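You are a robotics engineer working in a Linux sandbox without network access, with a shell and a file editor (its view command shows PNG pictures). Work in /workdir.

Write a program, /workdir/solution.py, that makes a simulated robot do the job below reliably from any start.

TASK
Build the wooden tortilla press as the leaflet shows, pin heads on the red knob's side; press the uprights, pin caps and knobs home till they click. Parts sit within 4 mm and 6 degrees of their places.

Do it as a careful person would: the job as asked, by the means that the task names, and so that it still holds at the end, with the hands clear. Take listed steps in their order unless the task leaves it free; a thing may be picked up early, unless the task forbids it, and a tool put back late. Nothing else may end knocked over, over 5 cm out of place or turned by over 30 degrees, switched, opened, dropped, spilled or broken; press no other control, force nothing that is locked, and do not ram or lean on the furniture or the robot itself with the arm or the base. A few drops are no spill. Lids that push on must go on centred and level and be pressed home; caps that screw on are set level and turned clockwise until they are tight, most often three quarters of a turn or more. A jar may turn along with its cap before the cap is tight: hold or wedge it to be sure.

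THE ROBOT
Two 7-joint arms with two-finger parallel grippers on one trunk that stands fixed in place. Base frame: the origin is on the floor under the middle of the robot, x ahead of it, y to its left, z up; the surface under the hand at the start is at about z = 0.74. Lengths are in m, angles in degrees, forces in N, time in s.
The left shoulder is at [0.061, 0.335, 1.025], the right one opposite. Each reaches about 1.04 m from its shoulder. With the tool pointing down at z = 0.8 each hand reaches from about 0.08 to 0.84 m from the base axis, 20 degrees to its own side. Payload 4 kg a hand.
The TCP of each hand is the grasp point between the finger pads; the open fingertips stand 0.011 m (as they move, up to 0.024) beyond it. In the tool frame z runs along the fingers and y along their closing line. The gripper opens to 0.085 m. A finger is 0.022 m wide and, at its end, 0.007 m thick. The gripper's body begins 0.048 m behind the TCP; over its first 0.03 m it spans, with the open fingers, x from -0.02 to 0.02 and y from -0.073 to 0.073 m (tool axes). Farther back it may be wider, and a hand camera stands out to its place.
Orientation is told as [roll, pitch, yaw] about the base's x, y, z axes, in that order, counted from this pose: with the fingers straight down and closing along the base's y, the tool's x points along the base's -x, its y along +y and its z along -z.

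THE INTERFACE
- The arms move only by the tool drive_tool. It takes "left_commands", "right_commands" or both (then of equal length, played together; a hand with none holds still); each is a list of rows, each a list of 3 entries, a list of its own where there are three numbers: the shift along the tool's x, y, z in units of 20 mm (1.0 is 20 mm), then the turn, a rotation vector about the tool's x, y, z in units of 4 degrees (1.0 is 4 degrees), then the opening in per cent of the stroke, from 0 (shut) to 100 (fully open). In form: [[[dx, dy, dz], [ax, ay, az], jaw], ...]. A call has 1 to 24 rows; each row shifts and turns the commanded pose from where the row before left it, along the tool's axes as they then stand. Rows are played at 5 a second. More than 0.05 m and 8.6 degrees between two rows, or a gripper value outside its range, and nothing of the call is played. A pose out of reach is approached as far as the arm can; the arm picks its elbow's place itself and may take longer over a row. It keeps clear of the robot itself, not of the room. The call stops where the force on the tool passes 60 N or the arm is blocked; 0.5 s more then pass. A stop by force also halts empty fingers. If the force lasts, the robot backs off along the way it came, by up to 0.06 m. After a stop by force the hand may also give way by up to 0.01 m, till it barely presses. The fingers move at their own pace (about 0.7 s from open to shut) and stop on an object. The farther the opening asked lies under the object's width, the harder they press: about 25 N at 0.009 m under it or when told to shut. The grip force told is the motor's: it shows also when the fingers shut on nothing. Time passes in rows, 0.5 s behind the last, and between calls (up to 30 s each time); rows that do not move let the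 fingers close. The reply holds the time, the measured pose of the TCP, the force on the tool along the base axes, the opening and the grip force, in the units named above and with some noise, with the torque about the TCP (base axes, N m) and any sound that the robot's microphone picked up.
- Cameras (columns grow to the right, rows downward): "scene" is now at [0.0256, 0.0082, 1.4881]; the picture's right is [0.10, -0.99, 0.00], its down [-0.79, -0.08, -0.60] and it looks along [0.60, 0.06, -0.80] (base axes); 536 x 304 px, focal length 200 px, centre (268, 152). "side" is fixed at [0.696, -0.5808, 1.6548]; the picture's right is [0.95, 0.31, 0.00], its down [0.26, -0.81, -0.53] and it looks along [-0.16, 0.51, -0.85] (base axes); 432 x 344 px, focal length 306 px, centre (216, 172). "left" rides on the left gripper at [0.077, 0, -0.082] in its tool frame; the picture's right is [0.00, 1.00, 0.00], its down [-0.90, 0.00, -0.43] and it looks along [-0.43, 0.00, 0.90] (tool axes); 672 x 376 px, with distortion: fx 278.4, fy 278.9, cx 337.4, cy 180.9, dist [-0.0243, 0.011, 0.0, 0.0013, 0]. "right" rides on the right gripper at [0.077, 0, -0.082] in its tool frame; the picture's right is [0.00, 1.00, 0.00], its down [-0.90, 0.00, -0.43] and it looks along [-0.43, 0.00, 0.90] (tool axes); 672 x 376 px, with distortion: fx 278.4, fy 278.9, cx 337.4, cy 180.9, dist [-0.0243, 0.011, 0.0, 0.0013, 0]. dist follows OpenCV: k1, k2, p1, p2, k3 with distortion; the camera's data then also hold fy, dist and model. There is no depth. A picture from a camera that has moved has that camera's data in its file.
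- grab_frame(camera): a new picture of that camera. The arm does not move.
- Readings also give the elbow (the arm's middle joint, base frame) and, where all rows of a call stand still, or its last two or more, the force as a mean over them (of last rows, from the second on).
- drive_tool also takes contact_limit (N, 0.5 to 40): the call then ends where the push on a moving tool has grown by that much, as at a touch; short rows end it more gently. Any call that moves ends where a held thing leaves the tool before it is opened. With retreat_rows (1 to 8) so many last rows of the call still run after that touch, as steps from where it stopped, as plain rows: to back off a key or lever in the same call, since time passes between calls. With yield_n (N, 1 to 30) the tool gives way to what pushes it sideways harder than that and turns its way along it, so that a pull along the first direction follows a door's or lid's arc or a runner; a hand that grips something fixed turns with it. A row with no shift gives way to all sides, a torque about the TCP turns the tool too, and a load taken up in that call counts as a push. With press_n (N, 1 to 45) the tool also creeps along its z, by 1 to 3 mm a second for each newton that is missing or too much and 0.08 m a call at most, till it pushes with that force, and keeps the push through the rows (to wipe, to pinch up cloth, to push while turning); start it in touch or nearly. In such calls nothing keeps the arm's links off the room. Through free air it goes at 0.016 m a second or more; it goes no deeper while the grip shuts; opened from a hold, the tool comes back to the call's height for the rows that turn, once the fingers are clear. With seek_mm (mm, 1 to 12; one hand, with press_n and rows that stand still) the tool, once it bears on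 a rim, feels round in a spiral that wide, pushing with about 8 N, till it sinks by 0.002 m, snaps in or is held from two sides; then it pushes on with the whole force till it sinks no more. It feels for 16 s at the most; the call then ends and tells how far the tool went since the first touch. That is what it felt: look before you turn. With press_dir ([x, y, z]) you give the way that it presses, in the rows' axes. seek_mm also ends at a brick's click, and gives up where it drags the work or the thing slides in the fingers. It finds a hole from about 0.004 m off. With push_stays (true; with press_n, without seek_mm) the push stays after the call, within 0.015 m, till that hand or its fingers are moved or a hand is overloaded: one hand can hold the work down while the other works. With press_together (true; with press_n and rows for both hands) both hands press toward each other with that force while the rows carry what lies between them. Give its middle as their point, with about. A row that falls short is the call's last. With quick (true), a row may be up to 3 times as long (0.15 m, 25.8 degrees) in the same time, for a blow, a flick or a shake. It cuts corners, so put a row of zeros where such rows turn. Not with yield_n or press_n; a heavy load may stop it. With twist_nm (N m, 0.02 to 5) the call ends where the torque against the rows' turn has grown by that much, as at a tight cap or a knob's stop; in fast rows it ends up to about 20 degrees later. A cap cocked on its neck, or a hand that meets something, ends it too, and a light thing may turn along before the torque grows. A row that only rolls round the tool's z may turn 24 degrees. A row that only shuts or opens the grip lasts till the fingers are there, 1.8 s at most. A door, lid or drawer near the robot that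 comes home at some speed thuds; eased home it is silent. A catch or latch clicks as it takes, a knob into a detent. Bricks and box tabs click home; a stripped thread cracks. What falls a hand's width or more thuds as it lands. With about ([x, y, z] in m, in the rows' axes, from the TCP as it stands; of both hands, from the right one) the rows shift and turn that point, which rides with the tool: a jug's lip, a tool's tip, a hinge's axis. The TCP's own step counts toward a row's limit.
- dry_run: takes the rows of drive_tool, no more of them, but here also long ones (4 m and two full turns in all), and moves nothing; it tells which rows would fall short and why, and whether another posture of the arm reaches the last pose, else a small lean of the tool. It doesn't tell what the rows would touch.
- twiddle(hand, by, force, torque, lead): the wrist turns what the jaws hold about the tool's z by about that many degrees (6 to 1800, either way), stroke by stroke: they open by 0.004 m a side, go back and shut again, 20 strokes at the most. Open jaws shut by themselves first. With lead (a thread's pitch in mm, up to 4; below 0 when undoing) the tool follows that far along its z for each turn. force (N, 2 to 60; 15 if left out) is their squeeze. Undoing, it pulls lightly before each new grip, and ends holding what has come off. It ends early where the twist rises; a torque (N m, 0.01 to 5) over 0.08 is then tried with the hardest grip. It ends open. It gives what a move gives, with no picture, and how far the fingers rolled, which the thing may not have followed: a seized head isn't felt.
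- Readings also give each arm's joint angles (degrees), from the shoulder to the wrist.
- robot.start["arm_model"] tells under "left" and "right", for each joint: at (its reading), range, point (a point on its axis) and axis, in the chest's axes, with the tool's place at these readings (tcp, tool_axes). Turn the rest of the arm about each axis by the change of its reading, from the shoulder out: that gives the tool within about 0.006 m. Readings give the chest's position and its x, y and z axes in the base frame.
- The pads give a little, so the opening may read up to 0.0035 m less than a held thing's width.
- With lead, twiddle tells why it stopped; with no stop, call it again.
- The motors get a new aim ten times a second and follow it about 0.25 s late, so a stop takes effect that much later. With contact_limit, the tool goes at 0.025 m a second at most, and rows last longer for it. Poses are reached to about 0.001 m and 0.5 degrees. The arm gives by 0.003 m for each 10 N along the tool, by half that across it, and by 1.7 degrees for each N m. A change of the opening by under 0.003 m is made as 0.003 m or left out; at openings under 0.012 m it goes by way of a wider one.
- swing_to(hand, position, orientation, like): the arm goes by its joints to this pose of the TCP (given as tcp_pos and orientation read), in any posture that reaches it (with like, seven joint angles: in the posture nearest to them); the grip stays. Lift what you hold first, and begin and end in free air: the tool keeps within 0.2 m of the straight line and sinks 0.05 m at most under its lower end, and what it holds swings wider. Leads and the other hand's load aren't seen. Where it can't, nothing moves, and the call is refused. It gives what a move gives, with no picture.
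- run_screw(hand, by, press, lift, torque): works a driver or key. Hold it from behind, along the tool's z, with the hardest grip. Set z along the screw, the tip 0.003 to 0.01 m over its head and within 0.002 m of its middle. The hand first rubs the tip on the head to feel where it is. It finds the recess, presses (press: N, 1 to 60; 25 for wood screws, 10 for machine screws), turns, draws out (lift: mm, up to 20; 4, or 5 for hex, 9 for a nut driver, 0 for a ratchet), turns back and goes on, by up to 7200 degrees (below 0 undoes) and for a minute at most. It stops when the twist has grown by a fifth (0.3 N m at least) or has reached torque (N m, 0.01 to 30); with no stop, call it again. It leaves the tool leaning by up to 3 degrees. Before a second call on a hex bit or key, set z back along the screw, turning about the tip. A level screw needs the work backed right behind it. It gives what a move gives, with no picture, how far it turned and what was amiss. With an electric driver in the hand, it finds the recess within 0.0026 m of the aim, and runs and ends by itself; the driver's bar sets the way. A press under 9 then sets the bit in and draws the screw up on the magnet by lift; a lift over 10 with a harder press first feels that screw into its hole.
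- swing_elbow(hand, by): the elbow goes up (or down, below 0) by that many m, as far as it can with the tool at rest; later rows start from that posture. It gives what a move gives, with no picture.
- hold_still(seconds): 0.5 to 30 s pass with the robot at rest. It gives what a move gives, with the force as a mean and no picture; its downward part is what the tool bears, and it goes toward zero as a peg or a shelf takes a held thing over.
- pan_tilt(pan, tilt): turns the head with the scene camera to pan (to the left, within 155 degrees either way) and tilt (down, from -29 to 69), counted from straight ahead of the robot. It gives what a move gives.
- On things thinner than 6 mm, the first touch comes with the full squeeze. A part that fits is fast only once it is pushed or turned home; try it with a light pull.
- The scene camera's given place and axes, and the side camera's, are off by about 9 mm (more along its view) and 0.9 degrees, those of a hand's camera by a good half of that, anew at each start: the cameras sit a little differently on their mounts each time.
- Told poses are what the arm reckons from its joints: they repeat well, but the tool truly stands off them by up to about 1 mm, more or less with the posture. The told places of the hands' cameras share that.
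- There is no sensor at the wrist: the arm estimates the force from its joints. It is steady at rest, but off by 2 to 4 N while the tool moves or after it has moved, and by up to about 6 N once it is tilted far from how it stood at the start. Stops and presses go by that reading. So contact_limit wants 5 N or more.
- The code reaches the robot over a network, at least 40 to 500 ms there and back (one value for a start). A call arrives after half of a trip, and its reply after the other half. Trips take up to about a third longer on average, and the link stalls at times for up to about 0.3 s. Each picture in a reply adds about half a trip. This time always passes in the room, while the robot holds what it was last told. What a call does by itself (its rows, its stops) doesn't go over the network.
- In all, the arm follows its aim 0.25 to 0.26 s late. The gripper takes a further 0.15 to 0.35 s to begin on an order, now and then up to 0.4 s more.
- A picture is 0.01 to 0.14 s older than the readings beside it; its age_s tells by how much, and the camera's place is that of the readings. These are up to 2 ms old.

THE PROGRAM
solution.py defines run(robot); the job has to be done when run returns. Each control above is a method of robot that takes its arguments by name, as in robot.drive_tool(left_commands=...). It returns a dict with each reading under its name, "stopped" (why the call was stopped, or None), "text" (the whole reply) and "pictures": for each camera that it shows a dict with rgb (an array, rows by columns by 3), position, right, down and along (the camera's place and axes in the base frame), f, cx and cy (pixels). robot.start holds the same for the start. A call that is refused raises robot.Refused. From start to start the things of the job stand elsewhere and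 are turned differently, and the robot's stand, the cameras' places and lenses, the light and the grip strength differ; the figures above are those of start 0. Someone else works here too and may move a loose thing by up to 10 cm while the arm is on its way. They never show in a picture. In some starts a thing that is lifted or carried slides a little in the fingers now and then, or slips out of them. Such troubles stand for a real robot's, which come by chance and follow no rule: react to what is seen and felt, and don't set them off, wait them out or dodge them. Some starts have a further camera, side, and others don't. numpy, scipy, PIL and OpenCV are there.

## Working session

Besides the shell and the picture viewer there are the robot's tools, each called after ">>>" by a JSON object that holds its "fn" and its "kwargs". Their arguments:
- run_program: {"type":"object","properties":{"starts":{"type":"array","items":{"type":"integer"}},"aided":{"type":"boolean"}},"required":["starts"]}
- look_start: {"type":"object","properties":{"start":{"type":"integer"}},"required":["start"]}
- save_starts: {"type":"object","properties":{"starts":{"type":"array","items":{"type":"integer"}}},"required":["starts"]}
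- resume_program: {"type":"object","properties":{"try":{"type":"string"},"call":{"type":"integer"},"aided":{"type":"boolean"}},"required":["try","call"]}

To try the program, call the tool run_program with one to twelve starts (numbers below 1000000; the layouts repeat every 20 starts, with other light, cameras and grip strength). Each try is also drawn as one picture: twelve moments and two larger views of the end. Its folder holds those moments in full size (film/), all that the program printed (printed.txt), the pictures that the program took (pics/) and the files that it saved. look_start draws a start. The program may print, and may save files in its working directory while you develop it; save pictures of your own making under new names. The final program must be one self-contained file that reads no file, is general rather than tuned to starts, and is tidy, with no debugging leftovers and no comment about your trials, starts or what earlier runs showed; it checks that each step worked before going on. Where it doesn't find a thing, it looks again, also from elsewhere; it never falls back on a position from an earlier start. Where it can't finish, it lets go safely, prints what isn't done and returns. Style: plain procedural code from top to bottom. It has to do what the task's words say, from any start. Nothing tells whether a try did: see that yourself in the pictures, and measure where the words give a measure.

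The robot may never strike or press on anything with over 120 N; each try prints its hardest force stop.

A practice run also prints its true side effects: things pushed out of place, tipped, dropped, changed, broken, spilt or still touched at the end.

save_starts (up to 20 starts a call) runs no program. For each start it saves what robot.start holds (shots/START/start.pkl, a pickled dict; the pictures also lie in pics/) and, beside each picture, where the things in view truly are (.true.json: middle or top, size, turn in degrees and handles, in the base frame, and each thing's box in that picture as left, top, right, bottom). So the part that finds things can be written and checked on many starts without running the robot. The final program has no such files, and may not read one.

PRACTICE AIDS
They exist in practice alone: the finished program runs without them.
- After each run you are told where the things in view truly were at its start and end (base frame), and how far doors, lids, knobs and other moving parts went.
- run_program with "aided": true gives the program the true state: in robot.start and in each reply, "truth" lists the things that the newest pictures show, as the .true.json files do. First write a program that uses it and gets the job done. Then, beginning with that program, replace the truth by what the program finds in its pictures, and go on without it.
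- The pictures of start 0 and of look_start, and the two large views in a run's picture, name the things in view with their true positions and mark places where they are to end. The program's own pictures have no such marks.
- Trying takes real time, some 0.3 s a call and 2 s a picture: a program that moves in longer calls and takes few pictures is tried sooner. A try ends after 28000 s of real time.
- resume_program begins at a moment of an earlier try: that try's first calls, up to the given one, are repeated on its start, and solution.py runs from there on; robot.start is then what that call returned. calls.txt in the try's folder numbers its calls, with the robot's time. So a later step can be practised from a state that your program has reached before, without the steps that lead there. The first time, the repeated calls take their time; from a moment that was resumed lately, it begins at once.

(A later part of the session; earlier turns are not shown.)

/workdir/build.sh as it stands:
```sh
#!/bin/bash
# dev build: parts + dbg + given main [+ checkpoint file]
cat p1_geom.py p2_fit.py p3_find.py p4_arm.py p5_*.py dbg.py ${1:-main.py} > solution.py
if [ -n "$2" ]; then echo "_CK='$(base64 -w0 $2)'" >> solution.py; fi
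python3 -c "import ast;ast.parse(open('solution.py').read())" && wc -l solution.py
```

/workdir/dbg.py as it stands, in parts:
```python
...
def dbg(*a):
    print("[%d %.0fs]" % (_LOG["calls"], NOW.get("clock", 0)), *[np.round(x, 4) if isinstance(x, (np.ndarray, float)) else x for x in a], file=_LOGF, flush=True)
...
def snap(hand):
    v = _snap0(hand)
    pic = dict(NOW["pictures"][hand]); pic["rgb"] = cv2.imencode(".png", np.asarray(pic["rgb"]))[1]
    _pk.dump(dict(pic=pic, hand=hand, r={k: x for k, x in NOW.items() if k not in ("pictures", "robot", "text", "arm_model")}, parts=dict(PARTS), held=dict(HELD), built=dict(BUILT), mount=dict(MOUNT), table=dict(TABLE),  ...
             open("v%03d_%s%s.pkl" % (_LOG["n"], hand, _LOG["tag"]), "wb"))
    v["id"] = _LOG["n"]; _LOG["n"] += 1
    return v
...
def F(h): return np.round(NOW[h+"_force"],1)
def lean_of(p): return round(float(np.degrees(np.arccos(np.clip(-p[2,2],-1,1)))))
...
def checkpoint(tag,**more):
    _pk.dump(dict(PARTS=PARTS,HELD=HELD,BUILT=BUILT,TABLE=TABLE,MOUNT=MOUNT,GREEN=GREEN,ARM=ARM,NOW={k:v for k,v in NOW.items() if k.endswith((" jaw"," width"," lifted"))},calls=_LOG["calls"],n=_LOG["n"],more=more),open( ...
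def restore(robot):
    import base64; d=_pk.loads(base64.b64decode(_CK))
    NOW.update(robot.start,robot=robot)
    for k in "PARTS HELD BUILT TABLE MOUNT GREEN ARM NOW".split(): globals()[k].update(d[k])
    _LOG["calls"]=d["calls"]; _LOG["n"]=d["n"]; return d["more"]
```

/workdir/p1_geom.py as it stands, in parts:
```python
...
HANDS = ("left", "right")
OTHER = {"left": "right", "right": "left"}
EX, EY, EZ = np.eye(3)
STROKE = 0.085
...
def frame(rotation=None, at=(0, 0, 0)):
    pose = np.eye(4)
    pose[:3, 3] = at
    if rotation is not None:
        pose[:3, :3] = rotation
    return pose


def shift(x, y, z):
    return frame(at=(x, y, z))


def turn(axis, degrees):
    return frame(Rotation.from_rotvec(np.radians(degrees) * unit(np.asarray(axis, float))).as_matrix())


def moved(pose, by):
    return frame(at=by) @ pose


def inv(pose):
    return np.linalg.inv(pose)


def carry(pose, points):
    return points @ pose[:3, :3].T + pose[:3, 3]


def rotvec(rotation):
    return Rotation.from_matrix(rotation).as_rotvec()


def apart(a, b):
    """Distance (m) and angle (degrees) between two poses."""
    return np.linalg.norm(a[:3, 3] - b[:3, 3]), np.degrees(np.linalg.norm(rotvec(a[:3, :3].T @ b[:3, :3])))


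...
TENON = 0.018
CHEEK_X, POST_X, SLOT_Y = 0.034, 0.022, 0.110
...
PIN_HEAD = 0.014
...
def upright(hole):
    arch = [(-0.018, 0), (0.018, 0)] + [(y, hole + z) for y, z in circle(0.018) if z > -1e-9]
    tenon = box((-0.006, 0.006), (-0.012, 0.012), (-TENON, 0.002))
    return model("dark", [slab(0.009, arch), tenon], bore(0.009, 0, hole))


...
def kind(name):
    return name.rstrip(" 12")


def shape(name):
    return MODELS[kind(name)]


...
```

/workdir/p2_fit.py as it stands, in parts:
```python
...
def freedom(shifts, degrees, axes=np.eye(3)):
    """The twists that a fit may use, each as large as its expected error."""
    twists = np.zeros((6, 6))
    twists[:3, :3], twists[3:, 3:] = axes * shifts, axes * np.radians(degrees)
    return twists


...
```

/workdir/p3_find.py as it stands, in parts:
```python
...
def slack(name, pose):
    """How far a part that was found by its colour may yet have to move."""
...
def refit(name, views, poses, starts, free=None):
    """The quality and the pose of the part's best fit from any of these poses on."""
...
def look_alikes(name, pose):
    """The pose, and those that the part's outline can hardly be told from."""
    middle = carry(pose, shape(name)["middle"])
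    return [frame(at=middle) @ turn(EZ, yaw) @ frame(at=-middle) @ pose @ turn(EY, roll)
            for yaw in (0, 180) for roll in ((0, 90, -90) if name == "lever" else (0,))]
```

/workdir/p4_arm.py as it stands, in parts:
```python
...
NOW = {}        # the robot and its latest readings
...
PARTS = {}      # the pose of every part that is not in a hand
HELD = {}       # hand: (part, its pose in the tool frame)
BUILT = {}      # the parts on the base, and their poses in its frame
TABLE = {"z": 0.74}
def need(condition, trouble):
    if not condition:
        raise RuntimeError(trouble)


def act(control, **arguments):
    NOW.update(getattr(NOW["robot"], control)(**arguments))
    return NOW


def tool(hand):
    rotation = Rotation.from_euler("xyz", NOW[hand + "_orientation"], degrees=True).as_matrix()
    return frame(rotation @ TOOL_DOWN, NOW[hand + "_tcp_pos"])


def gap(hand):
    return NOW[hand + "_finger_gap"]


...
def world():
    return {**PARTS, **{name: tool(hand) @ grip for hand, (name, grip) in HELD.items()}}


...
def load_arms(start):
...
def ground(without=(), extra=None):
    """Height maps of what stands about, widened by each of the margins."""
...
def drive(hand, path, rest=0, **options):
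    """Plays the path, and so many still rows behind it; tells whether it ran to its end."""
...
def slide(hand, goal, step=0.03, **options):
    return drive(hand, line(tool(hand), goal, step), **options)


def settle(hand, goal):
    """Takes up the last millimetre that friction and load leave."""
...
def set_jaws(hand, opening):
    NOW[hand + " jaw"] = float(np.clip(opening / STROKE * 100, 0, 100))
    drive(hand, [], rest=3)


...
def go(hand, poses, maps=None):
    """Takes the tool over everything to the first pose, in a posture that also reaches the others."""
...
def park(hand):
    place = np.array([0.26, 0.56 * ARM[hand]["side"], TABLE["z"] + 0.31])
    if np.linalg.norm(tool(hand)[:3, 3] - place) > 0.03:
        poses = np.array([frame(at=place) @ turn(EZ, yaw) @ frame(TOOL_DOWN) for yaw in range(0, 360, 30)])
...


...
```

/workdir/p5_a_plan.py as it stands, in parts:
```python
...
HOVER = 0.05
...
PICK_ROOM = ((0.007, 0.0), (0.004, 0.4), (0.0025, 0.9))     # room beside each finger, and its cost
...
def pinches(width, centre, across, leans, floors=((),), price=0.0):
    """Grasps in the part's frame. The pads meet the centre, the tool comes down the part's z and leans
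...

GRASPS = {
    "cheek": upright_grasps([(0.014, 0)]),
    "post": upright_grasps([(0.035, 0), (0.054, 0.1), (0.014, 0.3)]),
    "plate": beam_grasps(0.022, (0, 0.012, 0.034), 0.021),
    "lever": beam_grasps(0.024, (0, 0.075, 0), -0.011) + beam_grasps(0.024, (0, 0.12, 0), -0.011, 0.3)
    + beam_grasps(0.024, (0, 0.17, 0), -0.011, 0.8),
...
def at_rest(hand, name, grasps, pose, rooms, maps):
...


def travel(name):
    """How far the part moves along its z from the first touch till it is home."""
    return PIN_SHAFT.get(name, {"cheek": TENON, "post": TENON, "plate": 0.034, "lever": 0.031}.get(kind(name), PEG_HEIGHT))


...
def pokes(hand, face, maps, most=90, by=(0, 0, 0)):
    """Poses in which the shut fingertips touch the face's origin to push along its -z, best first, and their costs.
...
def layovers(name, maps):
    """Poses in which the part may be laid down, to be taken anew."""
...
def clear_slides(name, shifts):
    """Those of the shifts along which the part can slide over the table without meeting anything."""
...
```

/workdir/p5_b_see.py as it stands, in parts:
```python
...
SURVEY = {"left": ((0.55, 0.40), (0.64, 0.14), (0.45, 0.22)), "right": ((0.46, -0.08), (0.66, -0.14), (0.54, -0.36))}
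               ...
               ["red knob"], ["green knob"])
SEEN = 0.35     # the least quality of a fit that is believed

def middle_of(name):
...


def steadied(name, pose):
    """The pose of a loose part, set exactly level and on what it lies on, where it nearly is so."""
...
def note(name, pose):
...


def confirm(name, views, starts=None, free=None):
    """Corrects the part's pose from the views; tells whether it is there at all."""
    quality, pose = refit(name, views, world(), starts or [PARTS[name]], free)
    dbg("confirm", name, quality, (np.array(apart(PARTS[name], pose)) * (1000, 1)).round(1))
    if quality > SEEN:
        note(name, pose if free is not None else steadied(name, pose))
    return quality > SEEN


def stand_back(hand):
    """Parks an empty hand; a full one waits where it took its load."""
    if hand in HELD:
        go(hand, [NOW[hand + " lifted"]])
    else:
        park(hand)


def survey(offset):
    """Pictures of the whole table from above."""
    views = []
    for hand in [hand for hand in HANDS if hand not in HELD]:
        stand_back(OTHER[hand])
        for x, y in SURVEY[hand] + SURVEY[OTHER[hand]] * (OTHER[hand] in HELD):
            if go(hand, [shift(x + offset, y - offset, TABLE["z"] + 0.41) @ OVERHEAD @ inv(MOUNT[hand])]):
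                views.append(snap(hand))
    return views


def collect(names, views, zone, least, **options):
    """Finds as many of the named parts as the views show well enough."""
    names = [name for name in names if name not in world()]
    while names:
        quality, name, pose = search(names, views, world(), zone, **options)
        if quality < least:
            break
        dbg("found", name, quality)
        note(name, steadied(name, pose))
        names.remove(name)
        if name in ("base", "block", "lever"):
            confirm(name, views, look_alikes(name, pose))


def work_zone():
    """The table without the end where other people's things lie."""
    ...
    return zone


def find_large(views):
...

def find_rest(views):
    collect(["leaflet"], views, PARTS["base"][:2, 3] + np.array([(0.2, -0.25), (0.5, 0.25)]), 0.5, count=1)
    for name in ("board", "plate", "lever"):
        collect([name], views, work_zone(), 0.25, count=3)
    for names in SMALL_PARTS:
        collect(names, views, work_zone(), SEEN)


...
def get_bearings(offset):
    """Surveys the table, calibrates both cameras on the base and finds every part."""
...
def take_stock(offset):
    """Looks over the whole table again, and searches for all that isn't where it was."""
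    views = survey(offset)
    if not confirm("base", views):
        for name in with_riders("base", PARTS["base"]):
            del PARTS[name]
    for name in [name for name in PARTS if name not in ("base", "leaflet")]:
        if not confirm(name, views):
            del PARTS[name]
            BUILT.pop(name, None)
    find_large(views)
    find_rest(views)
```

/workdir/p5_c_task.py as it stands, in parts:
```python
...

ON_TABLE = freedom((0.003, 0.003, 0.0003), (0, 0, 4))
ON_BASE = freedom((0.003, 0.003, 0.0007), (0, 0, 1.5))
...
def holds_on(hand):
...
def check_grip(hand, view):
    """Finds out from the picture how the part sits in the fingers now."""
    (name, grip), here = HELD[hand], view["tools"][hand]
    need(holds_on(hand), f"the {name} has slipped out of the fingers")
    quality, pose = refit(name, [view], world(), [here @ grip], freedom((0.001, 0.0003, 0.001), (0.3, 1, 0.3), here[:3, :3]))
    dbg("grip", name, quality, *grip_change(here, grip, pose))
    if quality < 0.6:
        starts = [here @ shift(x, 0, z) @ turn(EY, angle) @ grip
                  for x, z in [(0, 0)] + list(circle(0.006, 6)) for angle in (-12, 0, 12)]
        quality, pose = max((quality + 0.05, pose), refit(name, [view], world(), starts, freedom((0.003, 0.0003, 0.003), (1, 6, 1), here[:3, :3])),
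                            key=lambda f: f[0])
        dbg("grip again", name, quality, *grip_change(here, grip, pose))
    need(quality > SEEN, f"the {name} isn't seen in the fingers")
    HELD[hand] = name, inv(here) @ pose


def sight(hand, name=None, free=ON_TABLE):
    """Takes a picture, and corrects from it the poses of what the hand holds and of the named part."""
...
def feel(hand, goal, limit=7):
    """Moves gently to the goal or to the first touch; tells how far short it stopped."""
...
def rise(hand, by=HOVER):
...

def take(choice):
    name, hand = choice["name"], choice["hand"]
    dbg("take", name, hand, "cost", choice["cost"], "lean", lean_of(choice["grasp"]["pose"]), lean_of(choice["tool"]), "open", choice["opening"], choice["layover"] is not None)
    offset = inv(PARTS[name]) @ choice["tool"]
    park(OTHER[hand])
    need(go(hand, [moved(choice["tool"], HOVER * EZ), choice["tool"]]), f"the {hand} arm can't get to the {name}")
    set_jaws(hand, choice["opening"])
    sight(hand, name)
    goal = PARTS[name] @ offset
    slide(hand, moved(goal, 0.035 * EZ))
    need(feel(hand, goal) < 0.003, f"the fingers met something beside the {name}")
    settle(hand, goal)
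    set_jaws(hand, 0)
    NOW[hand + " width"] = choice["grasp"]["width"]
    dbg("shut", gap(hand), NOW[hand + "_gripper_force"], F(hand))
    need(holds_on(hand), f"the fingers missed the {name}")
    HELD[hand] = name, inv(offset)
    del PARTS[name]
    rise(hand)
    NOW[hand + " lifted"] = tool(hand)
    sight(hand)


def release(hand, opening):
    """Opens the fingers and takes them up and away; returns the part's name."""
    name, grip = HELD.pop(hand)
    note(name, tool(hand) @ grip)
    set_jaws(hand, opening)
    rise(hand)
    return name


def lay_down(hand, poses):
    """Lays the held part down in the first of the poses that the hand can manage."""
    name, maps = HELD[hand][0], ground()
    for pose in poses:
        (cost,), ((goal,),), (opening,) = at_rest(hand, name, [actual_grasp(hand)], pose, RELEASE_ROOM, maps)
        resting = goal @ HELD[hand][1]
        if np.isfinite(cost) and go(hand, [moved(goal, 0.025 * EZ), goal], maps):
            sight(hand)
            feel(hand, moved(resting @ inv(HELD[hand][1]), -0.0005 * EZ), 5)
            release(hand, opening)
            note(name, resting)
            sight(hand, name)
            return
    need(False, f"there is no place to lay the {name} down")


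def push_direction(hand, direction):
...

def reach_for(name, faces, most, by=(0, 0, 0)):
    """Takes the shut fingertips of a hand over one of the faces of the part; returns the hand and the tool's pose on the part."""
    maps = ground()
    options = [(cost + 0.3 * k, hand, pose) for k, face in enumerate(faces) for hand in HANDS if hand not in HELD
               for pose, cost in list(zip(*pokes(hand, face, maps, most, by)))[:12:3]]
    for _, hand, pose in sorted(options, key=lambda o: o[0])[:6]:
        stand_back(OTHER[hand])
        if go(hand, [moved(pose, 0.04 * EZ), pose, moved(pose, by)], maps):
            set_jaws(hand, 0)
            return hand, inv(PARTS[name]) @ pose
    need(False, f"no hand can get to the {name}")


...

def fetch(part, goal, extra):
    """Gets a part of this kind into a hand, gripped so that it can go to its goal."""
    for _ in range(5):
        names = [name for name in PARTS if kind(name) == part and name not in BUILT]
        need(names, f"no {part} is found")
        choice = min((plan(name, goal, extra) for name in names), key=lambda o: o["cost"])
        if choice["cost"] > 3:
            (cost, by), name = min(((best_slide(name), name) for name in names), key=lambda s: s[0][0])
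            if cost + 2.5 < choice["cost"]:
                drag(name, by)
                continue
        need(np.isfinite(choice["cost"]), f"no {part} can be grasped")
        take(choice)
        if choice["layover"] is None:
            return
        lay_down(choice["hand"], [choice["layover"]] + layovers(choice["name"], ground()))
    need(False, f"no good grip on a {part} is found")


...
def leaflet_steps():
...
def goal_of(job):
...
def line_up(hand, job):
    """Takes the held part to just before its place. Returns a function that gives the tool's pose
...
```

View /workdir/pics/a.png

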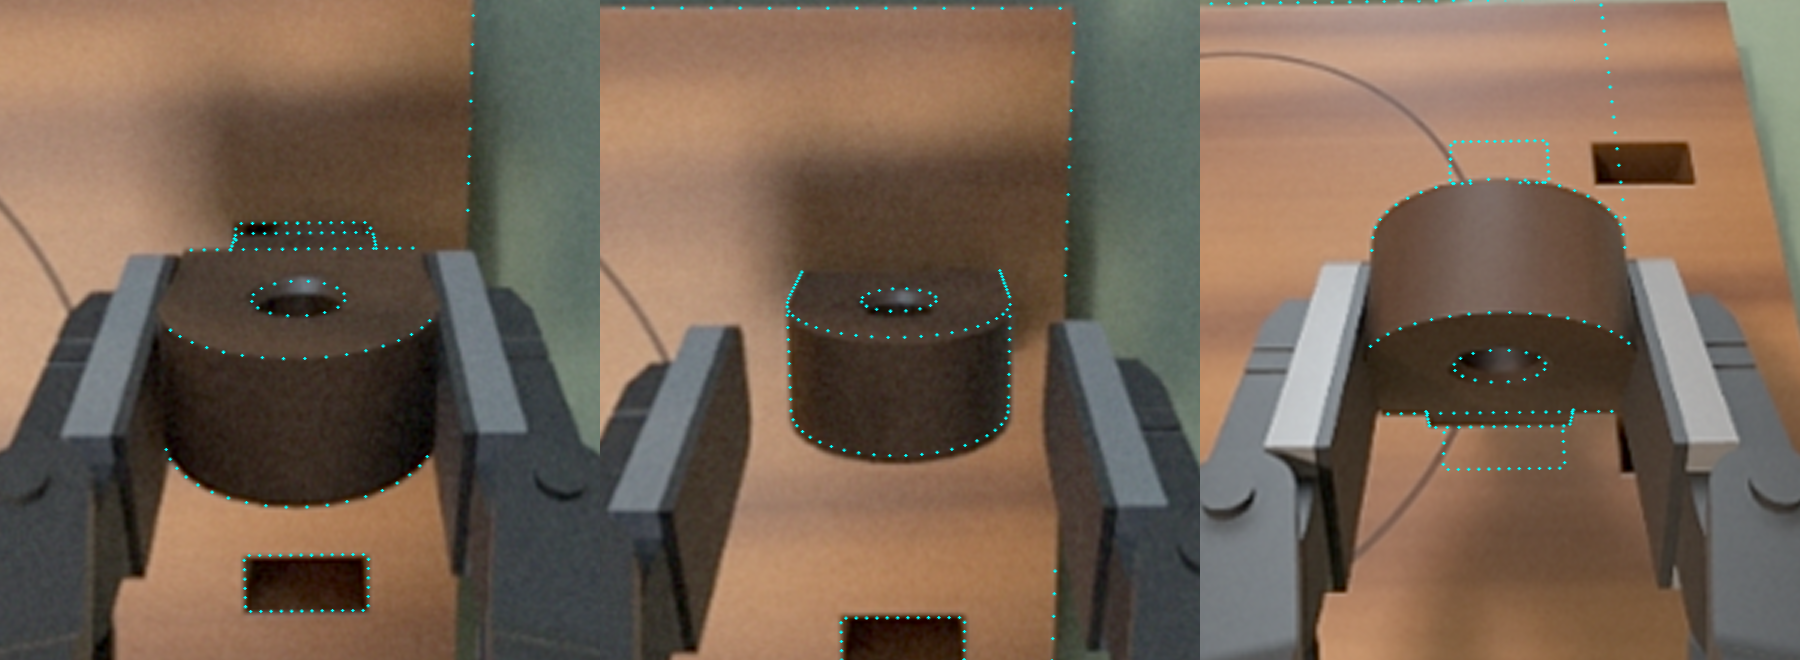

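```bash
cd /workdir && python3 - <<'E'
s=open('p4_arm.py').read()
s=s.replace('''    NOW.update(getattr(NOW["robot"], control)(**arguments))
    return NOW
''','''    NOW.update(getattr(NOW["robot"], control)(**arguments))
    NOW["clicked"] = NOW.get("clicked") or any(line.startswith("heard") and ("snap" in line or "click" in line)
                                               for line in NOW["text"].splitlines())
    return NOW
''')
open('p4_arm.py','w').write(s)
s=open('p5_a_plan.py').read()
s=s.replace('''GRASPS = {
''','''GRASPS = {
    "base": [grasp for x, y in ((CHEEK_X, SLOT_Y), (POST_X, -SLOT_Y)) for grasp in pinches(2 * x - 0.0126, (0, y, 0.005), EX, (0,))],
''')
s=s.replace('{"cheek": TENON, "post": TENON, "plate": 0.034, "lever": 0.031}','{"cheek": TENON, "post": TENON, "plate": 0.034, "lever": 0.031, "cap": 0.013}')
open('p5_a_plan.py','w').write(s)
s=open('p5_b_see.py').read()
s=s.replace("SEEN = 0.35 ","SEEN = 0.45 ").replace("collect(names, views, work_zone(), SEEN)","collect(names, views, work_zone(), 0.35)")
s=s.replace('''    if quality > SEEN:
        note(name, pose if free is not None else steadied(name, pose))
    return quality > SEEN
''','''    if quality > least:
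        note(name, pose if free is not None else steadied(name, pose))
    return quality > least
''').replace("def confirm(name, views, starts=None, free=None):","def confirm(name, views, starts=None, free=None, least=SEEN):")
s=s.replace("confirm(name, views, look_alikes(name, pose))","confirm(name, views, look_alikes(name, pose), least=least)")
open('p5_b_see.py','w').write(s)
s=open('p5_c_task.py').read()
a=s.index("def take(choice)"); b=s.index("def release(")
s=s[:a]+'''def close_on(choice, onward=()):
    """Brings the hand down around the part and shuts it; returns the tool's pose in the part's frame."""
    name, hand = choice["name"], choice["hand"]
    dbg("take", name, hand, "cost", choice["cost"], "lean", lean_of(choice["grasp"]["pose"]), lean_of(choice["tool"]), "open", choice["opening"], choice.get("layover") is not None)
    offset = inv(PARTS[name]) @ choice["tool"]
    park(OTHER[hand])
    need(go(hand, [moved(choice["tool"], HOVER * EZ), choice["tool"], *onward]), f"the {hand} arm can't get to the {name}")
    set_jaws(hand, choice["opening"])
    sight(hand, name)
    goal = PARTS[name] @ offset
    settle(hand, moved(goal, 0.035 * EZ))
    need(feel(hand, goal) < 0.0025, f"the fingers met something beside the {name}")
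    settle(hand, goal)
    set_jaws(hand, 0)
    NOW[hand + " width"] = choice["grasp"]["width"]
    dbg("shut", gap(hand), NOW[hand + "_gripper_force"], F(hand))
    need(holds_on(hand), f"the fingers missed the {name}")
    return offset


def take(choice):
    name, hand = choice["name"], choice["hand"]
    HELD[hand] = name, inv(close_on(choice))
    del PARTS[name]
    rise(hand)
    NOW[hand + " lifted"] = tool(hand)
    sight(hand)


'''+s[b:]
a=s.index("def reach_for("); b=s.index("def fetch(")
s=s[:a]+'''def reach_for(name, face, most, by=(0, 0, 0)):
    """Takes the shut fingertips of a free hand over a face of the part; returns the hand and its pose on the face, in the part's frame."""
    maps = ground()
    options = [(cost, hand, pose) for hand in HANDS if hand not in HELD for pose, cost in zip(*pokes(hand, face, maps, most, by))]
    for _, hand, pose in sorted(options, key=lambda o: o[0])[:24:2]:
        if not HELD:
            park(OTHER[hand])
        near = moved(pose, 0.015 * face[:3, 2])
        if go(hand, [moved(near, 0.03 * EZ), near, moved(pose, by)], maps):
            set_jaws(hand, 0)
            dbg("poke", name, hand, lean_of(pose), _)
            return hand, inv(PARTS[name]) @ pose
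    need(False, f"no hand can get to the {name}")


def top_of(name):
    return frame(at=np.append(middle_of(name)[:2], carry(PARTS[name], shape(name)["corners"])[:, 2].max()))


def touch_top(name, most, by=(0, 0, 0)):
    """Sets the shut fingertips of a hand on top of the part; returns the hand."""
    hand, offset = reach_for(name, top_of(name), most, by)
    sight(hand, name)
    slide(hand, moved(PARTS[name] @ offset, 0.01 * EZ))
    need(feel(hand, moved(PARTS[name] @ offset, -0.005 * EZ), 5) < 0.01, f"the fingers met something above the {name}")
    return hand


def follow_up(hand, name, by):
    """Lifts the hand from a part that it slid, and looks where the part is now."""
    rise(hand, 0.07)
    set_jaws(hand, STROKE)
    note(name, moved(PARTS[name], by))
    starts = [moved(PARTS[name], -share * by) for share in (0, 0.1, 0.2, 0.35)]
    need(confirm(name, [snap(hand)], starts, ON_TABLE, 0.6), f"the {name} didn't slide as it should")


def drag(name, by):
    """Slides a light part over the table, with the shut fingertips pressed on its top."""
    dbg("drag", name, by)
    hand = touch_top(name, 45, by)
    press = {"press_n": 8, "press_dir": push_direction(hand, -EZ)}
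    drive(hand, [], rest=3, **press)
    slide(hand, moved(tool(hand), by), 0.005, **press)
    follow_up(hand, name, by)


def draw_base_near():
    """If the base's far end is hard to reach, pulls the base nearer by a pair of its mortises or by an upright."""
    far = carry(PARTS["base"], shape("base")["corners"])[:, 0].max()
    ways = [np.array([-x, y, 0]) for x in np.arange(far - 0.69, 0.025, -0.015) for y in (0, 0.012, -0.012, 0.03, -0.03)]
    ways = clear_slides("base", ways) if far > 0.735 and not HELD else []
    choices = []
    for name in ["base"] + [name for name in HOME if kind(name) in ("cheek", "post")] if ways else ():
        grasps, maps = GRASPS[kind(name)], ground([name])
        for hand in HANDS:
            costs, stops, openings = at_rest(hand, name, grasps, PARTS[name], ((0.0018, 0),) if name == "base" else PICK_ROOM, maps)
            k = costs.argmin()
            choices.append({"cost": costs[k], "name": name, "hand": hand, "grasp": grasps[k], "tool": stops[k, 0], "opening": openings[k]})
    choice = min(choices, key=lambda c: c["cost"], default={"cost": np.inf})
    if np.isfinite(choice["cost"]):
        hand = choice["hand"]
        close_on(choice, [moved(choice["tool"], ways[0])])
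        start = tool(hand)
        slide(hand, moved(start, ways[0]), 0.005, contact_limit=30)
        by = (tool(hand) - start)[:3, 3] * (1, 1, 0)
        dbg("pulled", ways[0], by, F(hand))
        set_jaws(hand, choice["opening"])
        follow_up(hand, "base", by)


'''+s[b:]
s=s.replace('''ON_TABLE = ''','''HOME = {}       # the parts that are fully in their places, and the number of the step of each
ON_TABLE = ''')
s+='''

def short_of_home(name, job):
    """How far the part stands out from its place, how far it is off to the side, and by how many degrees it leans."""
    off = inv(goal_of(job)) @ world()[name]
    return off[2, 3], np.linalg.norm(off[:2, 3]), np.degrees(np.arccos(min(off[2, 2], 1)))


def press(hand, direction, force, **options):
    drive(hand, [], rest=8, press_n=force, press_dir=push_direction(hand, direction), **options)
'''
open('p5_c_task.py','w').write(s)
E
sed -i 's/for k in "PARTS HELD BUILT TABLE/for k in "HOME PARTS HELD BUILT TABLE/; s/_pk.dump(dict(PARTS=PARTS,/_pk.dump(dict(HOME=HOME,PARTS=PARTS,/' dbg.py
cat > main.py <<'E'

def run(robot):
    NOW.update(robot.start,robot=robot); load_arms(robot.start)
    get_bearings(0); checkpoint('bearings')
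    draw_base_near()
    jobs=leaflet_steps()
    for k,job in enumerate(jobs[:4]):
        fetch(job['part'],goal_of(job),{'left':0,'right':0}); hand=list(HELD)[0]; name=HELD[hand][0]
        pose,short,opening=line_up(hand,job); checkpoint('lined up',k=k,opening=opening,short=short)
        def st(tag): dbg(tag,((inv(goal_of(job))@tool(hand)@HELD[hand][1])[:3,3]*1000).round(1),F(hand))
        feel(hand,pose(short-.001)); st('felt')
        if k<2:
            press(hand,-EZ,15); st('15'); sight(hand); st('seen')
            press(hand,-EZ,35); st('35'); sight(hand); st('seen')
        else: sight(hand,'base',ON_BASE); st('seen')
        release(hand,opening); BUILT[name]=None; note(name,goal_of(job)@shift(0,0,short))
        sight(hand,'base',ON_BASE); sight(hand,name,slack(name,PARTS[name])); dbg('END',name,(inv(goal_of(job))@PARTS[name])[:3,3]*1000)
        checkpoint('done',k=k)
E
./build.sh
```

```text
1750 solution.py
```

>>> {"fn": "run_program", "kwargs": {"starts": [0,15], "aided": true}}

```text
start 0: the program crashed; ended at 232 s after 99 calls; force stops 0; side effects: none; picture: runs/011_start0/film.png
truly, at the start (base frame, m): tortilla press base middle [0.629, -0.008, 0.756], turned -83.0 degrees; long pin middle [0.556, -0.373, 0.802], turned -78.0 degrees; short pin middle [0.568, -0.429, 0.79], turned -78.0 degrees; press plate middle [0.537, 0.31, 0.769], turned -119.0 degrees; press lever middle [0.529, 0.141, 0.765], turned -92.0 degrees; hinge cheek middle [0.722, -0.244, 0.749], turned -75.0 degrees; hinge cheek middle [0.674, -0.152, 0.749], turned 28.0 degrees; lever post middle [0.701, -0.397, 0.749], turned 95.0 degrees; lever post middle [0.641, -0.413, 0.798], turned -78.0 degrees; pin cap middle [0.544, -0.318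, 0.776], turned -78.0 degrees; pin cap middle [0.532, -0.263, 0.776], turned -78.0 degrees; small red knob middle [0.475, -0.306, 0.782], turned -78.0 degrees; large green knob middle [0.497, -0.408, 0.786], turned -78.0 degrees; socket block middle [0.555, -0.345, 0.754], turned -78.0 degrees; parts board middle [0.582, 0.278, 0.743], turned -87.0 degrees
truly, at the end (base frame, m): tortilla press base middle [0.556, -0.009, 0.756], turned -83.0 degrees; long pin middle [0.556, -0.373, 0.802], turned -78.0 degrees; short pin middle [0.568, -0.429, 0.79], turned -78.0 degrees; press plate middle [0.537, 0.31, 0.769], turned -119.0 degrees; press lever middle [0.529, 0.141, 0.765], turned -92.0 degrees; hinge cheek middle [0.746, -0.333, 0.749], turned -127.0 degrees; hinge cheek middle [0.674, -0.152, 0.749], turned 28.0 degrees; lever post middle [0.701, -0.397, 0.749], turned 95.0 degrees; lever post middle [0.641, -0.413, 0.798], turned -78.0 degrees; pin cap middle [0.544, -0.318, 0.776], turned -78.0 degrees; pin cap middle [0.532, -0.263, 0.776], turned -78.0 degrees; small red knob middle [0.475, -0.306, 0.782], turned -78.0 degrees; large green knob middle [0.497, -0.408, 0.786], turned -78.0 degrees; socket block middle [0.555, -0.345, 0.754], turned -78.0 degrees; leaflet middle [0.925, 0.009, 0.873], turned -96.0 degrees
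Traceback (most recent call last):
  File "solution.py", line 1740, in run
    fetch(job['part'],goal_of(job),{'left':0,'right':0}); hand=list(HELD)[0]; name=HELD[hand][0]
    ~~~~~^^^^^^^^^^^^^^^^^^^^^^^^^^^^^^^^^^^^^^^^^^^^^^^
  File "solution.py", line 1596, in fetch
    take(choice)
    ~~~~^^^^^^^^
  File "solution.py", line 1477, in take
    HELD[hand] = name, inv(close_on(choice))
                           ~~~~~~~~^^^^^^^^
  File "solution.py", line 1471, in close_on
    need(holds_on(hand), f"the fingers missed the {name}")
    ~~~~^^^^^^^^^^^^^^^^^^^^^^^^^^^^^^^^^^^^^^^^^^^^^^^^^^
  File "solution.py", line 633, in need
    raise RuntimeError(trouble)
RuntimeError: the fingers missed the cheek 2

start 15: the program crashed; ended at 211 s after 115 calls; force stops 0; side effects: none; picture: runs/011_start15/film.png
truly, at the start (base frame, m): tortilla press base middle [0.559, -0.009, 0.756], turned -93.0 degrees; long pin middle [0.57, -0.338, 0.802], turned -90.0 degrees; short pin middle [0.57, -0.395, 0.79], turned -90.0 degrees; press plate middle [0.506, 0.296, 0.769], turned -84.0 degrees; press lever middle [0.574, 0.165, 0.765], turned -90.0 degrees; hinge cheek middle [0.719, -0.242, 0.749], turned -152.0 degrees; hinge cheek middle [0.645, -0.282, 0.778], turned -90.0 degrees; lever post middle [0.654, -0.152, 0.749], turned -10.0 degrees; lever post middle [0.718, -0.408, 0.749], turned -100.0 degrees; pin cap middle [0.57, -0.282, 0.776], turned -90.0 degrees; pin cap middle [0.57, -0.225, 0.776], turned -90.0 degrees; small red knob middle [0.505, -0.255, 0.782], turned -90.0 degrees; large green knob middle [0.505, -0.36, 0.786], turned -90.0 degrees; socket block middle [0.575, -0.31, 0.754], turned -90.0 degrees; parts board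 middle [0.575, 0.27, 0.743], turned -90.0 degrees
truly, at the end (base frame, m): tortilla press base middle [0.56, -0.009, 0.756], turned -93.0 degrees; long pin middle [0.57, -0.338, 0.802], turned -90.0 degrees; short pin middle [0.57, -0.395, 0.79], turned -90.0 degrees; press plate middle [0.506, 0.296, 0.769], turned -84.0 degrees; press lever middle [0.574, 0.165, 0.765], turned -90.0 degrees; hinge cheek middle [0.727, -0.325, 0.749], turned -134.0 degrees; hinge cheek middle [0.672, 0.019, 0.782], turned 87.0 degrees; lever post middle [0.654, -0.152, 0.749], turned -10.0 degrees; lever post middle [0.718, -0.408, 0.749], turned -100.0 degrees; pin cap middle [0.57, -0.282, 0.776], turned -90.0 degrees; pin cap middle [0.57, -0.225, 0.776], turned -90.0 degrees; small red knob middle [0.505, -0.255, 0.782], turned -90.0 degrees; large green knob middle [0.505, -0.36, 0.786], turned -90.0 degrees; socket block middle [0.575, -0.31, 0.754], turned -90.0 degrees; leaflet middle [0.894, 0.021, 0.873], turned -97.0 degrees
Traceback (most recent call last):
  File "solution.py", line 1740, in run
    fetch(job['part'],goal_of(job),{'left':0,'right':0}); hand=list(HELD)[0]; name=HELD[hand][0]
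    ~~~~~^^^^^^^^^^^^^^^^^^^^^^^^^^^^^^^^^^^^^^^^^^^^^^^
  File "solution.py", line 1596, in fetch
    take(choice)
    ~~~~^^^^^^^^
  File "solution.py", line 1477, in take
    HELD[hand] = name, inv(close_on(choice))
                           ~~~~~~~~^^^^^^^^
  File "solution.py", line 1463, in close_on
    sight(hand, name)
    ~~~~~^^^^^^^^^^^^
  File "solution.py", line 1440, in sight
    need(name is None or confirm(name, [view], free=free), f"the {name} isn't where it was")
    ~~~~^^^^^^^^^^^^^^^^^^^^^^^^^^^^^^^^^^^^^^^^^^^^^^^^^^^^^^^^^^^^^^^^^^^^^^^^^^^^^^^^^^^^
  File "solution.py", line 633, in need
    raise RuntimeError(trouble)
RuntimeError: the cheek 2 isn't where it was
```

```bash
cd /workdir && cat > lg.sh <<'E'
#!/bin/bash
# lg.sh run [from-call] : condensed log
awk -v f=${2:-0} '{c=substr($1,2)+0; if (c>=f) print}' runs/$1/log.txt | grep -v -E "^\S+ \S+ found|CHECKPOINT" | sed -E 's/\["stopped in row ([0-9]+) \((\w+) hand\): the force on the tool changed by as much as was asked[^"]*"/[touch \1/; s/drive_tool //; s/  +/ /g; s/\[ /[/g' | cut -c1-${3:-220}
E
chmod +x lg.sh; ./lg.sh 011_start0 69; echo; ./lg.sh 011_start15 96
```

```text
[69 149s] confirm base 0.9847 [0. 0.]
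[69 149s] confirm block 0.8529 [0.1 0. ]
[69 149s] confirm lever 0.9566 [0.1 0.4]
[69 149s] take base left cost 0.0006 lean 0 0 open 0.035 False
[74 181s] confirm base 0.8694 [0.4 0. ]
[74 181s] sight 14 base err [0.2 -0.1 0. ] tilt 0/0 
[79 190s] shut 0.0312 24.7 [-0.1 0.7 1. ]
[80 194s] pulled [-0.0737 0. 0. ] [-0.0729 -0.0002 0. ] [3.1 1.5 1.8]
[85 201s] confirm base 0.8585 [0.4 0.1]
[85 201s] take cheek 2 right cost 0.2388 lean 60 30 open 0.05 False
[93 220s] confirm cheek 2 0.7379 [0.4 0.2]
[93 220s] sight 16 cheek 2 err [0.8 -0.5 -0.1] tilt 90/90 
[99 232s] shut 0.0 18.8 [-0.3 0.1 -0.4]

[98 190s] {'contact_limit': 7} [touch 4]
[98 190s] felt [0.1 0.2 15.3] [-0.5 0.2 0.6]
[99 193s] 15 [-0.1 0.3 0.4] [-4.4 -2.8 14.4]
[101 194s] grip cheek 1 0.6418 [0.1 0. -0. ] [-0. 0.2 0. ]
[101 194s] sight 18 cheek 1 err [-0.4 0.2 -0.2] tilt 0/0
[101 194s] seen [-0.3 0.3 0.5] [-4.4 -2.8 14.3]
[102 196s] {'press_n': 35} ['heard: snap']
[102 196s] 35 [-0.6 0.2 -2.5] [-10.7 -7. 34.9]
[104 197s] grip cheek 1 0.6217 [-0.6 0. -1.4] [-0. -0.2 0. ]
[104 197s] sight 19 cheek 1 err [-0.5 -0.4 -1. ] tilt 0/0
[104 197s] seen [0.3 0.3 -1.3] [-10.5 -6.9 34.9]
[108 202s] confirm base 0.9066 [0.5 0.1]
[108 202s] sight 20 base err [-0.1 0.8 0.3] tilt 0/0 
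[110 204s] confirm cheek 1 0.7772 [0.5 0.3]
[110 204s] sight 21 cheek 1 err [-0.5 0.3 -0.2] tilt 0/0 
[110 204s] END cheek 1 [0.1051 -0.0988 -0.5245]
[110 204s] take cheek 2 right cost 1.2941 lean 90 0 open 0.05 True
[115 211s] confirm cheek 2 0.0 [0.2 1.2]
```

```bash
cd /workdir && python3 - <<'E'
s=open('p5_c_task.py').read()
s=s.replace('''    """Finds out from the picture how the part sits in the fingers now."""''','''    """Finds out from the picture how the part sits in the fingers now; tells whether it is seen there."""''')
s=s.replace('''    need(quality > SEEN, f"the {name} isn't seen in the fingers")
    HELD[hand] = name, inv(here) @ pose
''','''    if quality > 0.35:
        HELD[hand] = name, inv(here) @ pose
    return quality > 0.35
''')
s=s.replace('''    if hand in HELD:
        check_grip(hand, view)
    need(name is None or confirm(name, [view], free=free), f"the {name} isn't where it was")
''','''    need(hand not in HELD or check_grip(hand, view), "the part isn't seen in the fingers")
    need(name is None or confirm(name, [view], free=free, least=0.6 if name == "base" else SEEN), f"the {name} isn't where it was")
''')
s=s.replace('''            sight(hand)
            feel(hand, moved(resting''','''            check_grip(hand, snap(hand))
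            feel(hand, moved(resting''')
s=s.replace('''            note(name, resting)
            sight(hand, name)
''','''            note(name, resting)
            sight(hand, name)
''')
s+='''

def get_in(hand, job, pose, short):
    """Slides the held part into its place as far as the fingers may go, feeling for the hole where it catches."""
    name, inward = HELD[hand][0], -goal_of(job)[:3, 2]
    for search_too in (False, True, True):
        feel(hand, pose(short - 0.001))
        dbg("felt", rel(job, hand), F(hand))
        if short_of_home(name, job)[0] < short + 0.004:
            return
        press(hand, inward, 10, **({"seek_mm": 4} if search_too else {}))
        dbg("pressed", rel(job, hand), F(hand))
    if short_of_home(name, job)[0] > short + 0.004:
        slide(hand, moved(tool(hand), -inward * max(0.0, travel(name) + 0.005 - short_of_home(name, job)[0])), 0.01)
        need(False, f"the {name} doesn't go into its place")


def leave(hand, job, opening):
    """Lets go of the part in its place, and looks how it sits there; returns its name."""
    name = release(hand, opening)
    BUILT[name] = inv(PARTS["base"]) @ PARTS[name]
    look_over(hand, name, job)
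    return name


def look_over(hand, name, job):
    set_jaws(hand, STROKE)
    off = inv(goal_of(job)) @ PARTS[name]
    placed = shift(0, 0, max(off[2, 3], 0)) @ turn(EZ, np.degrees(np.arctan2(off[1, 0], off[0, 0])))
    note(name, goal_of(job) @ placed)
    view = sight(hand, "base", ON_BASE)
    free = freedom((0.002, 0.002, 0.001), (0.3, 0.3, 1.5), PARTS[name][:3, :3])
    need(confirm(name, [view], [PARTS[name], goal_of(job) @ off], free), f"the {name} isn't in its place")
    dbg("sits", name, rel(job, None, name))


def plug(job, name):
    """An upright or a knob: set in its place and pressed till it clicks."""
    NOW["clicked"] = False
    if name is None:
        hand, = HELD
        pose, short, opening = line_up(hand, job)
        get_in(hand, job, pose, short)
        press(hand, -EZ, 36)
        dbg("pressed home", rel(job, hand), F(hand))
        name = leave(hand, job, opening)
    if not NOW["clicked"]:
        hand = touch_top(name, 30)
        press(hand, -EZ, 44)
        rise(hand)
        note(name, PARTS[name] @ shift(0, 0, -short_of_home(name, job)[0]))
        look_over(hand, name, job)
    return name


def lay_in(job, name):
    """The plate or the lever: laid between its uprights, with its hole in line with theirs."""
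    if name is None:
        hand, = HELD
        pose, short, opening = line_up(hand, job)
        get_in(hand, job, pose, short)
        name = leave(hand, job, opening)
    return name


def pin_head(name):
    return PARTS[name] @ shift(0, 0, PIN_HEAD)


def run_through(job, name):
    """A pin: led through the holes, then pushed up to its head with the shut fingertips."""
    if name is None:
        hand, = HELD
        pose, short, opening = line_up(hand, job)
        checkpoint("pin lined up")
        get_in(hand, job, pose, short)
        name = leave(hand, job, opening)
    hand, offset = reach_for(name, pin_head(name), 90)
    sight(hand, "base", ON_BASE)
    spin = frame((inv(goal_of(job)) @ PARTS[name])[:3, :3])
    settle(hand, PARTS[name] @ shift(0, 0, 0.006) @ offset)
    feel(hand, goal_of(job) @ shift(0, 0, -0.001) @ spin @ offset, 10)
    note(name, tool(hand) @ inv(offset))
    dbg("pushed", rel(job, None, name), F(hand))
    slide(hand, PARTS[name] @ shift(0, 0, 0.01) @ offset)
    rise(hand)
    look_over(hand, name, job)
    return name


def cap_pin(job, name):
    """A cap: pushed on the pin's end till it clicks, while the other hand backs the pin's head."""
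    hand, = HELD
    pose, short, opening = line_up(hand, job)
    backing, offset = reach_for(job["host"], pin_head(job["host"]), 90)
    settle(backing, PARTS[job["host"]] @ shift(0, 0, 0.006) @ offset)
    feel(backing, PARTS[job["host"]] @ offset, 6)
    checkpoint("backed", hand=hand, short=short, opening=opening, spin=inv(goal_of(job)) @ pose(0) @ HELD[hand][1])
    need(False, "stop")


METHODS = {"cheek": plug, "post": plug, "red knob": plug, "green knob": plug, "plate": lay_in, "lever": lay_in,
           "long pin": run_through, "short pin": run_through, "cap": cap_pin}


def occupant(job):
    """The part that already stands in the step's place, home or not."""
    for name in [name for name in PARTS if kind(name) == job["part"] and name not in HOME]:
        out, aside, lean = short_of_home(name, job)
        if job["part"] in ("plate", "lever"):
            distance, angle = apart(PARTS[name], goal_of(job))
            if distance < 0.003 and angle < 2:
                return name
        elif -0.003 < out < travel(name) - 0.004 and aside < 0.004 and lean < 8:
            return name
    return None


def carry_out(number, job):
    need(job["host"] in PARTS, f"the {job['host']} isn't found")
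    draw_base_near()
    name = occupant(job)
    for other in [other for other in BUILT if other not in HOME and other != name]:
        del BUILT[other]
    if name is None and not HELD:
        extra = dict.fromkeys(HANDS, 0.0)
        for hand in HANDS if job["part"] == "cap" else ():
            extra[hand] = min(pokes(OTHER[hand], pin_head(job["host"]), ground())[1], default=np.inf)
        fetch(job["part"], goal_of(job), extra)
    elif name is not None:
        BUILT[name] = inv(PARTS["base"]) @ PARTS[name]
    name = METHODS[job["part"]](job, name)
    out, aside, lean = short_of_home(name, job)
    need(abs(out) < 0.003 and aside < 0.003 and lean < 4, f"the {name} isn't fully in its place")
    HOME[name] = number


def clear_hands():
    """Lifts both hands from the work; fingers that hold no known part open first."""
    for hand in HANDS:
        if hand in HELD and not holds_on(hand):
            del HELD[hand]
        if tool(hand)[2, 3] < TABLE["z"] + 0.16:
            if hand not in HELD and gap(hand) > 0.004 and NOW[hand + "_gripper_force"] > 5:
                set_jaws(hand, gap(hand) + 0.008)
            rise(hand, 0.03 if hand in HELD else 0.07)


def recover(troubles):
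    """Makes ready for a new attempt after so many troubles in a row."""
    clear_hands()
    take_stock(0.03 * (troubles % 3 - 1))
    for name in [name for name in HOME if name not in BUILT]:
        del HOME[name]
    for hand in list(HELD) if troubles % 3 == 0 else ():
        lay_down(hand, layovers(HELD[hand][0], ground()))


def assemble(steps):
    troubles, shaken = 0, False
    while len(HOME) < len(steps) and troubles < 10:
        try:
            if shaken:
                recover(troubles)
            number = min(set(range(len(steps))) - set(HOME.values()))
            dbg("STEP", number, steps[number]["part"])
            checkpoint("step", steps=steps)
            carry_out(number, steps[number])
            troubles, shaken = 0, False
        except (RuntimeError, NOW["robot"].Refused) as trouble:
            print("Trouble:", trouble)
            dbg("TROUBLE", trouble)
            if str(trouble) == "stop": return
            troubles, shaken = troubles + 1, True
'''
open('p5_c_task.py','w').write(s)
s=open('p5_b_see.py').read()
s=s.replace('''        stand_back(OTHER[hand])
        for x, y in SURVEY''','''        stand_back(OTHER[hand])
        set_jaws(hand, STROKE)
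        for x, y in SURVEY''')
s=s.replace('''    if not confirm("base", views):''','''    if "base" in PARTS and not confirm("base", views, least=0.6):''')
s=s.replace('''    for name in [name for name in PARTS if name not in ("base", "leaflet")]:
        if not confirm(name, views):
            del PARTS[name]
            BUILT.pop(name, None)
    find_large(views)
    find_rest(views)
''','''    for name in [name for name in PARTS if name not in ("base", "leaflet") and name not in BUILT]:
        if not confirm(name, views, least=0.55):
            del PARTS[name]
    find_large(views)
    for name in list(BUILT):
        if refit(name, views, world(), [PARTS[name]], freedom((0.001,) * 3, (1,) * 3))[0] < 0.3:
            del PARTS[name], BUILT[name]
    find_rest(views)
''')
open('p5_b_see.py','w').write(s)
E
cat >> dbg.py <<'E'
def rel(job,hand,name=None):
    p=inv(goal_of(job))@world()[name or HELD[hand][0]]
    return "%s %s"%((p[:3,3]*1000).round(1),np.degrees(rotvec(p[:3,:3])).round(1) if kind(name or HELD[hand][0]) in("plate","lever") else np.degrees(p[:2,2]).round(1))
E
cat > main.py <<'E'

def run(robot):
    NOW.update(robot.start,robot=robot); load_arms(robot.start)
    get_bearings(0)
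    assemble(leaflet_steps())
E
./build.sh
```

```text
1917 solution.py
```

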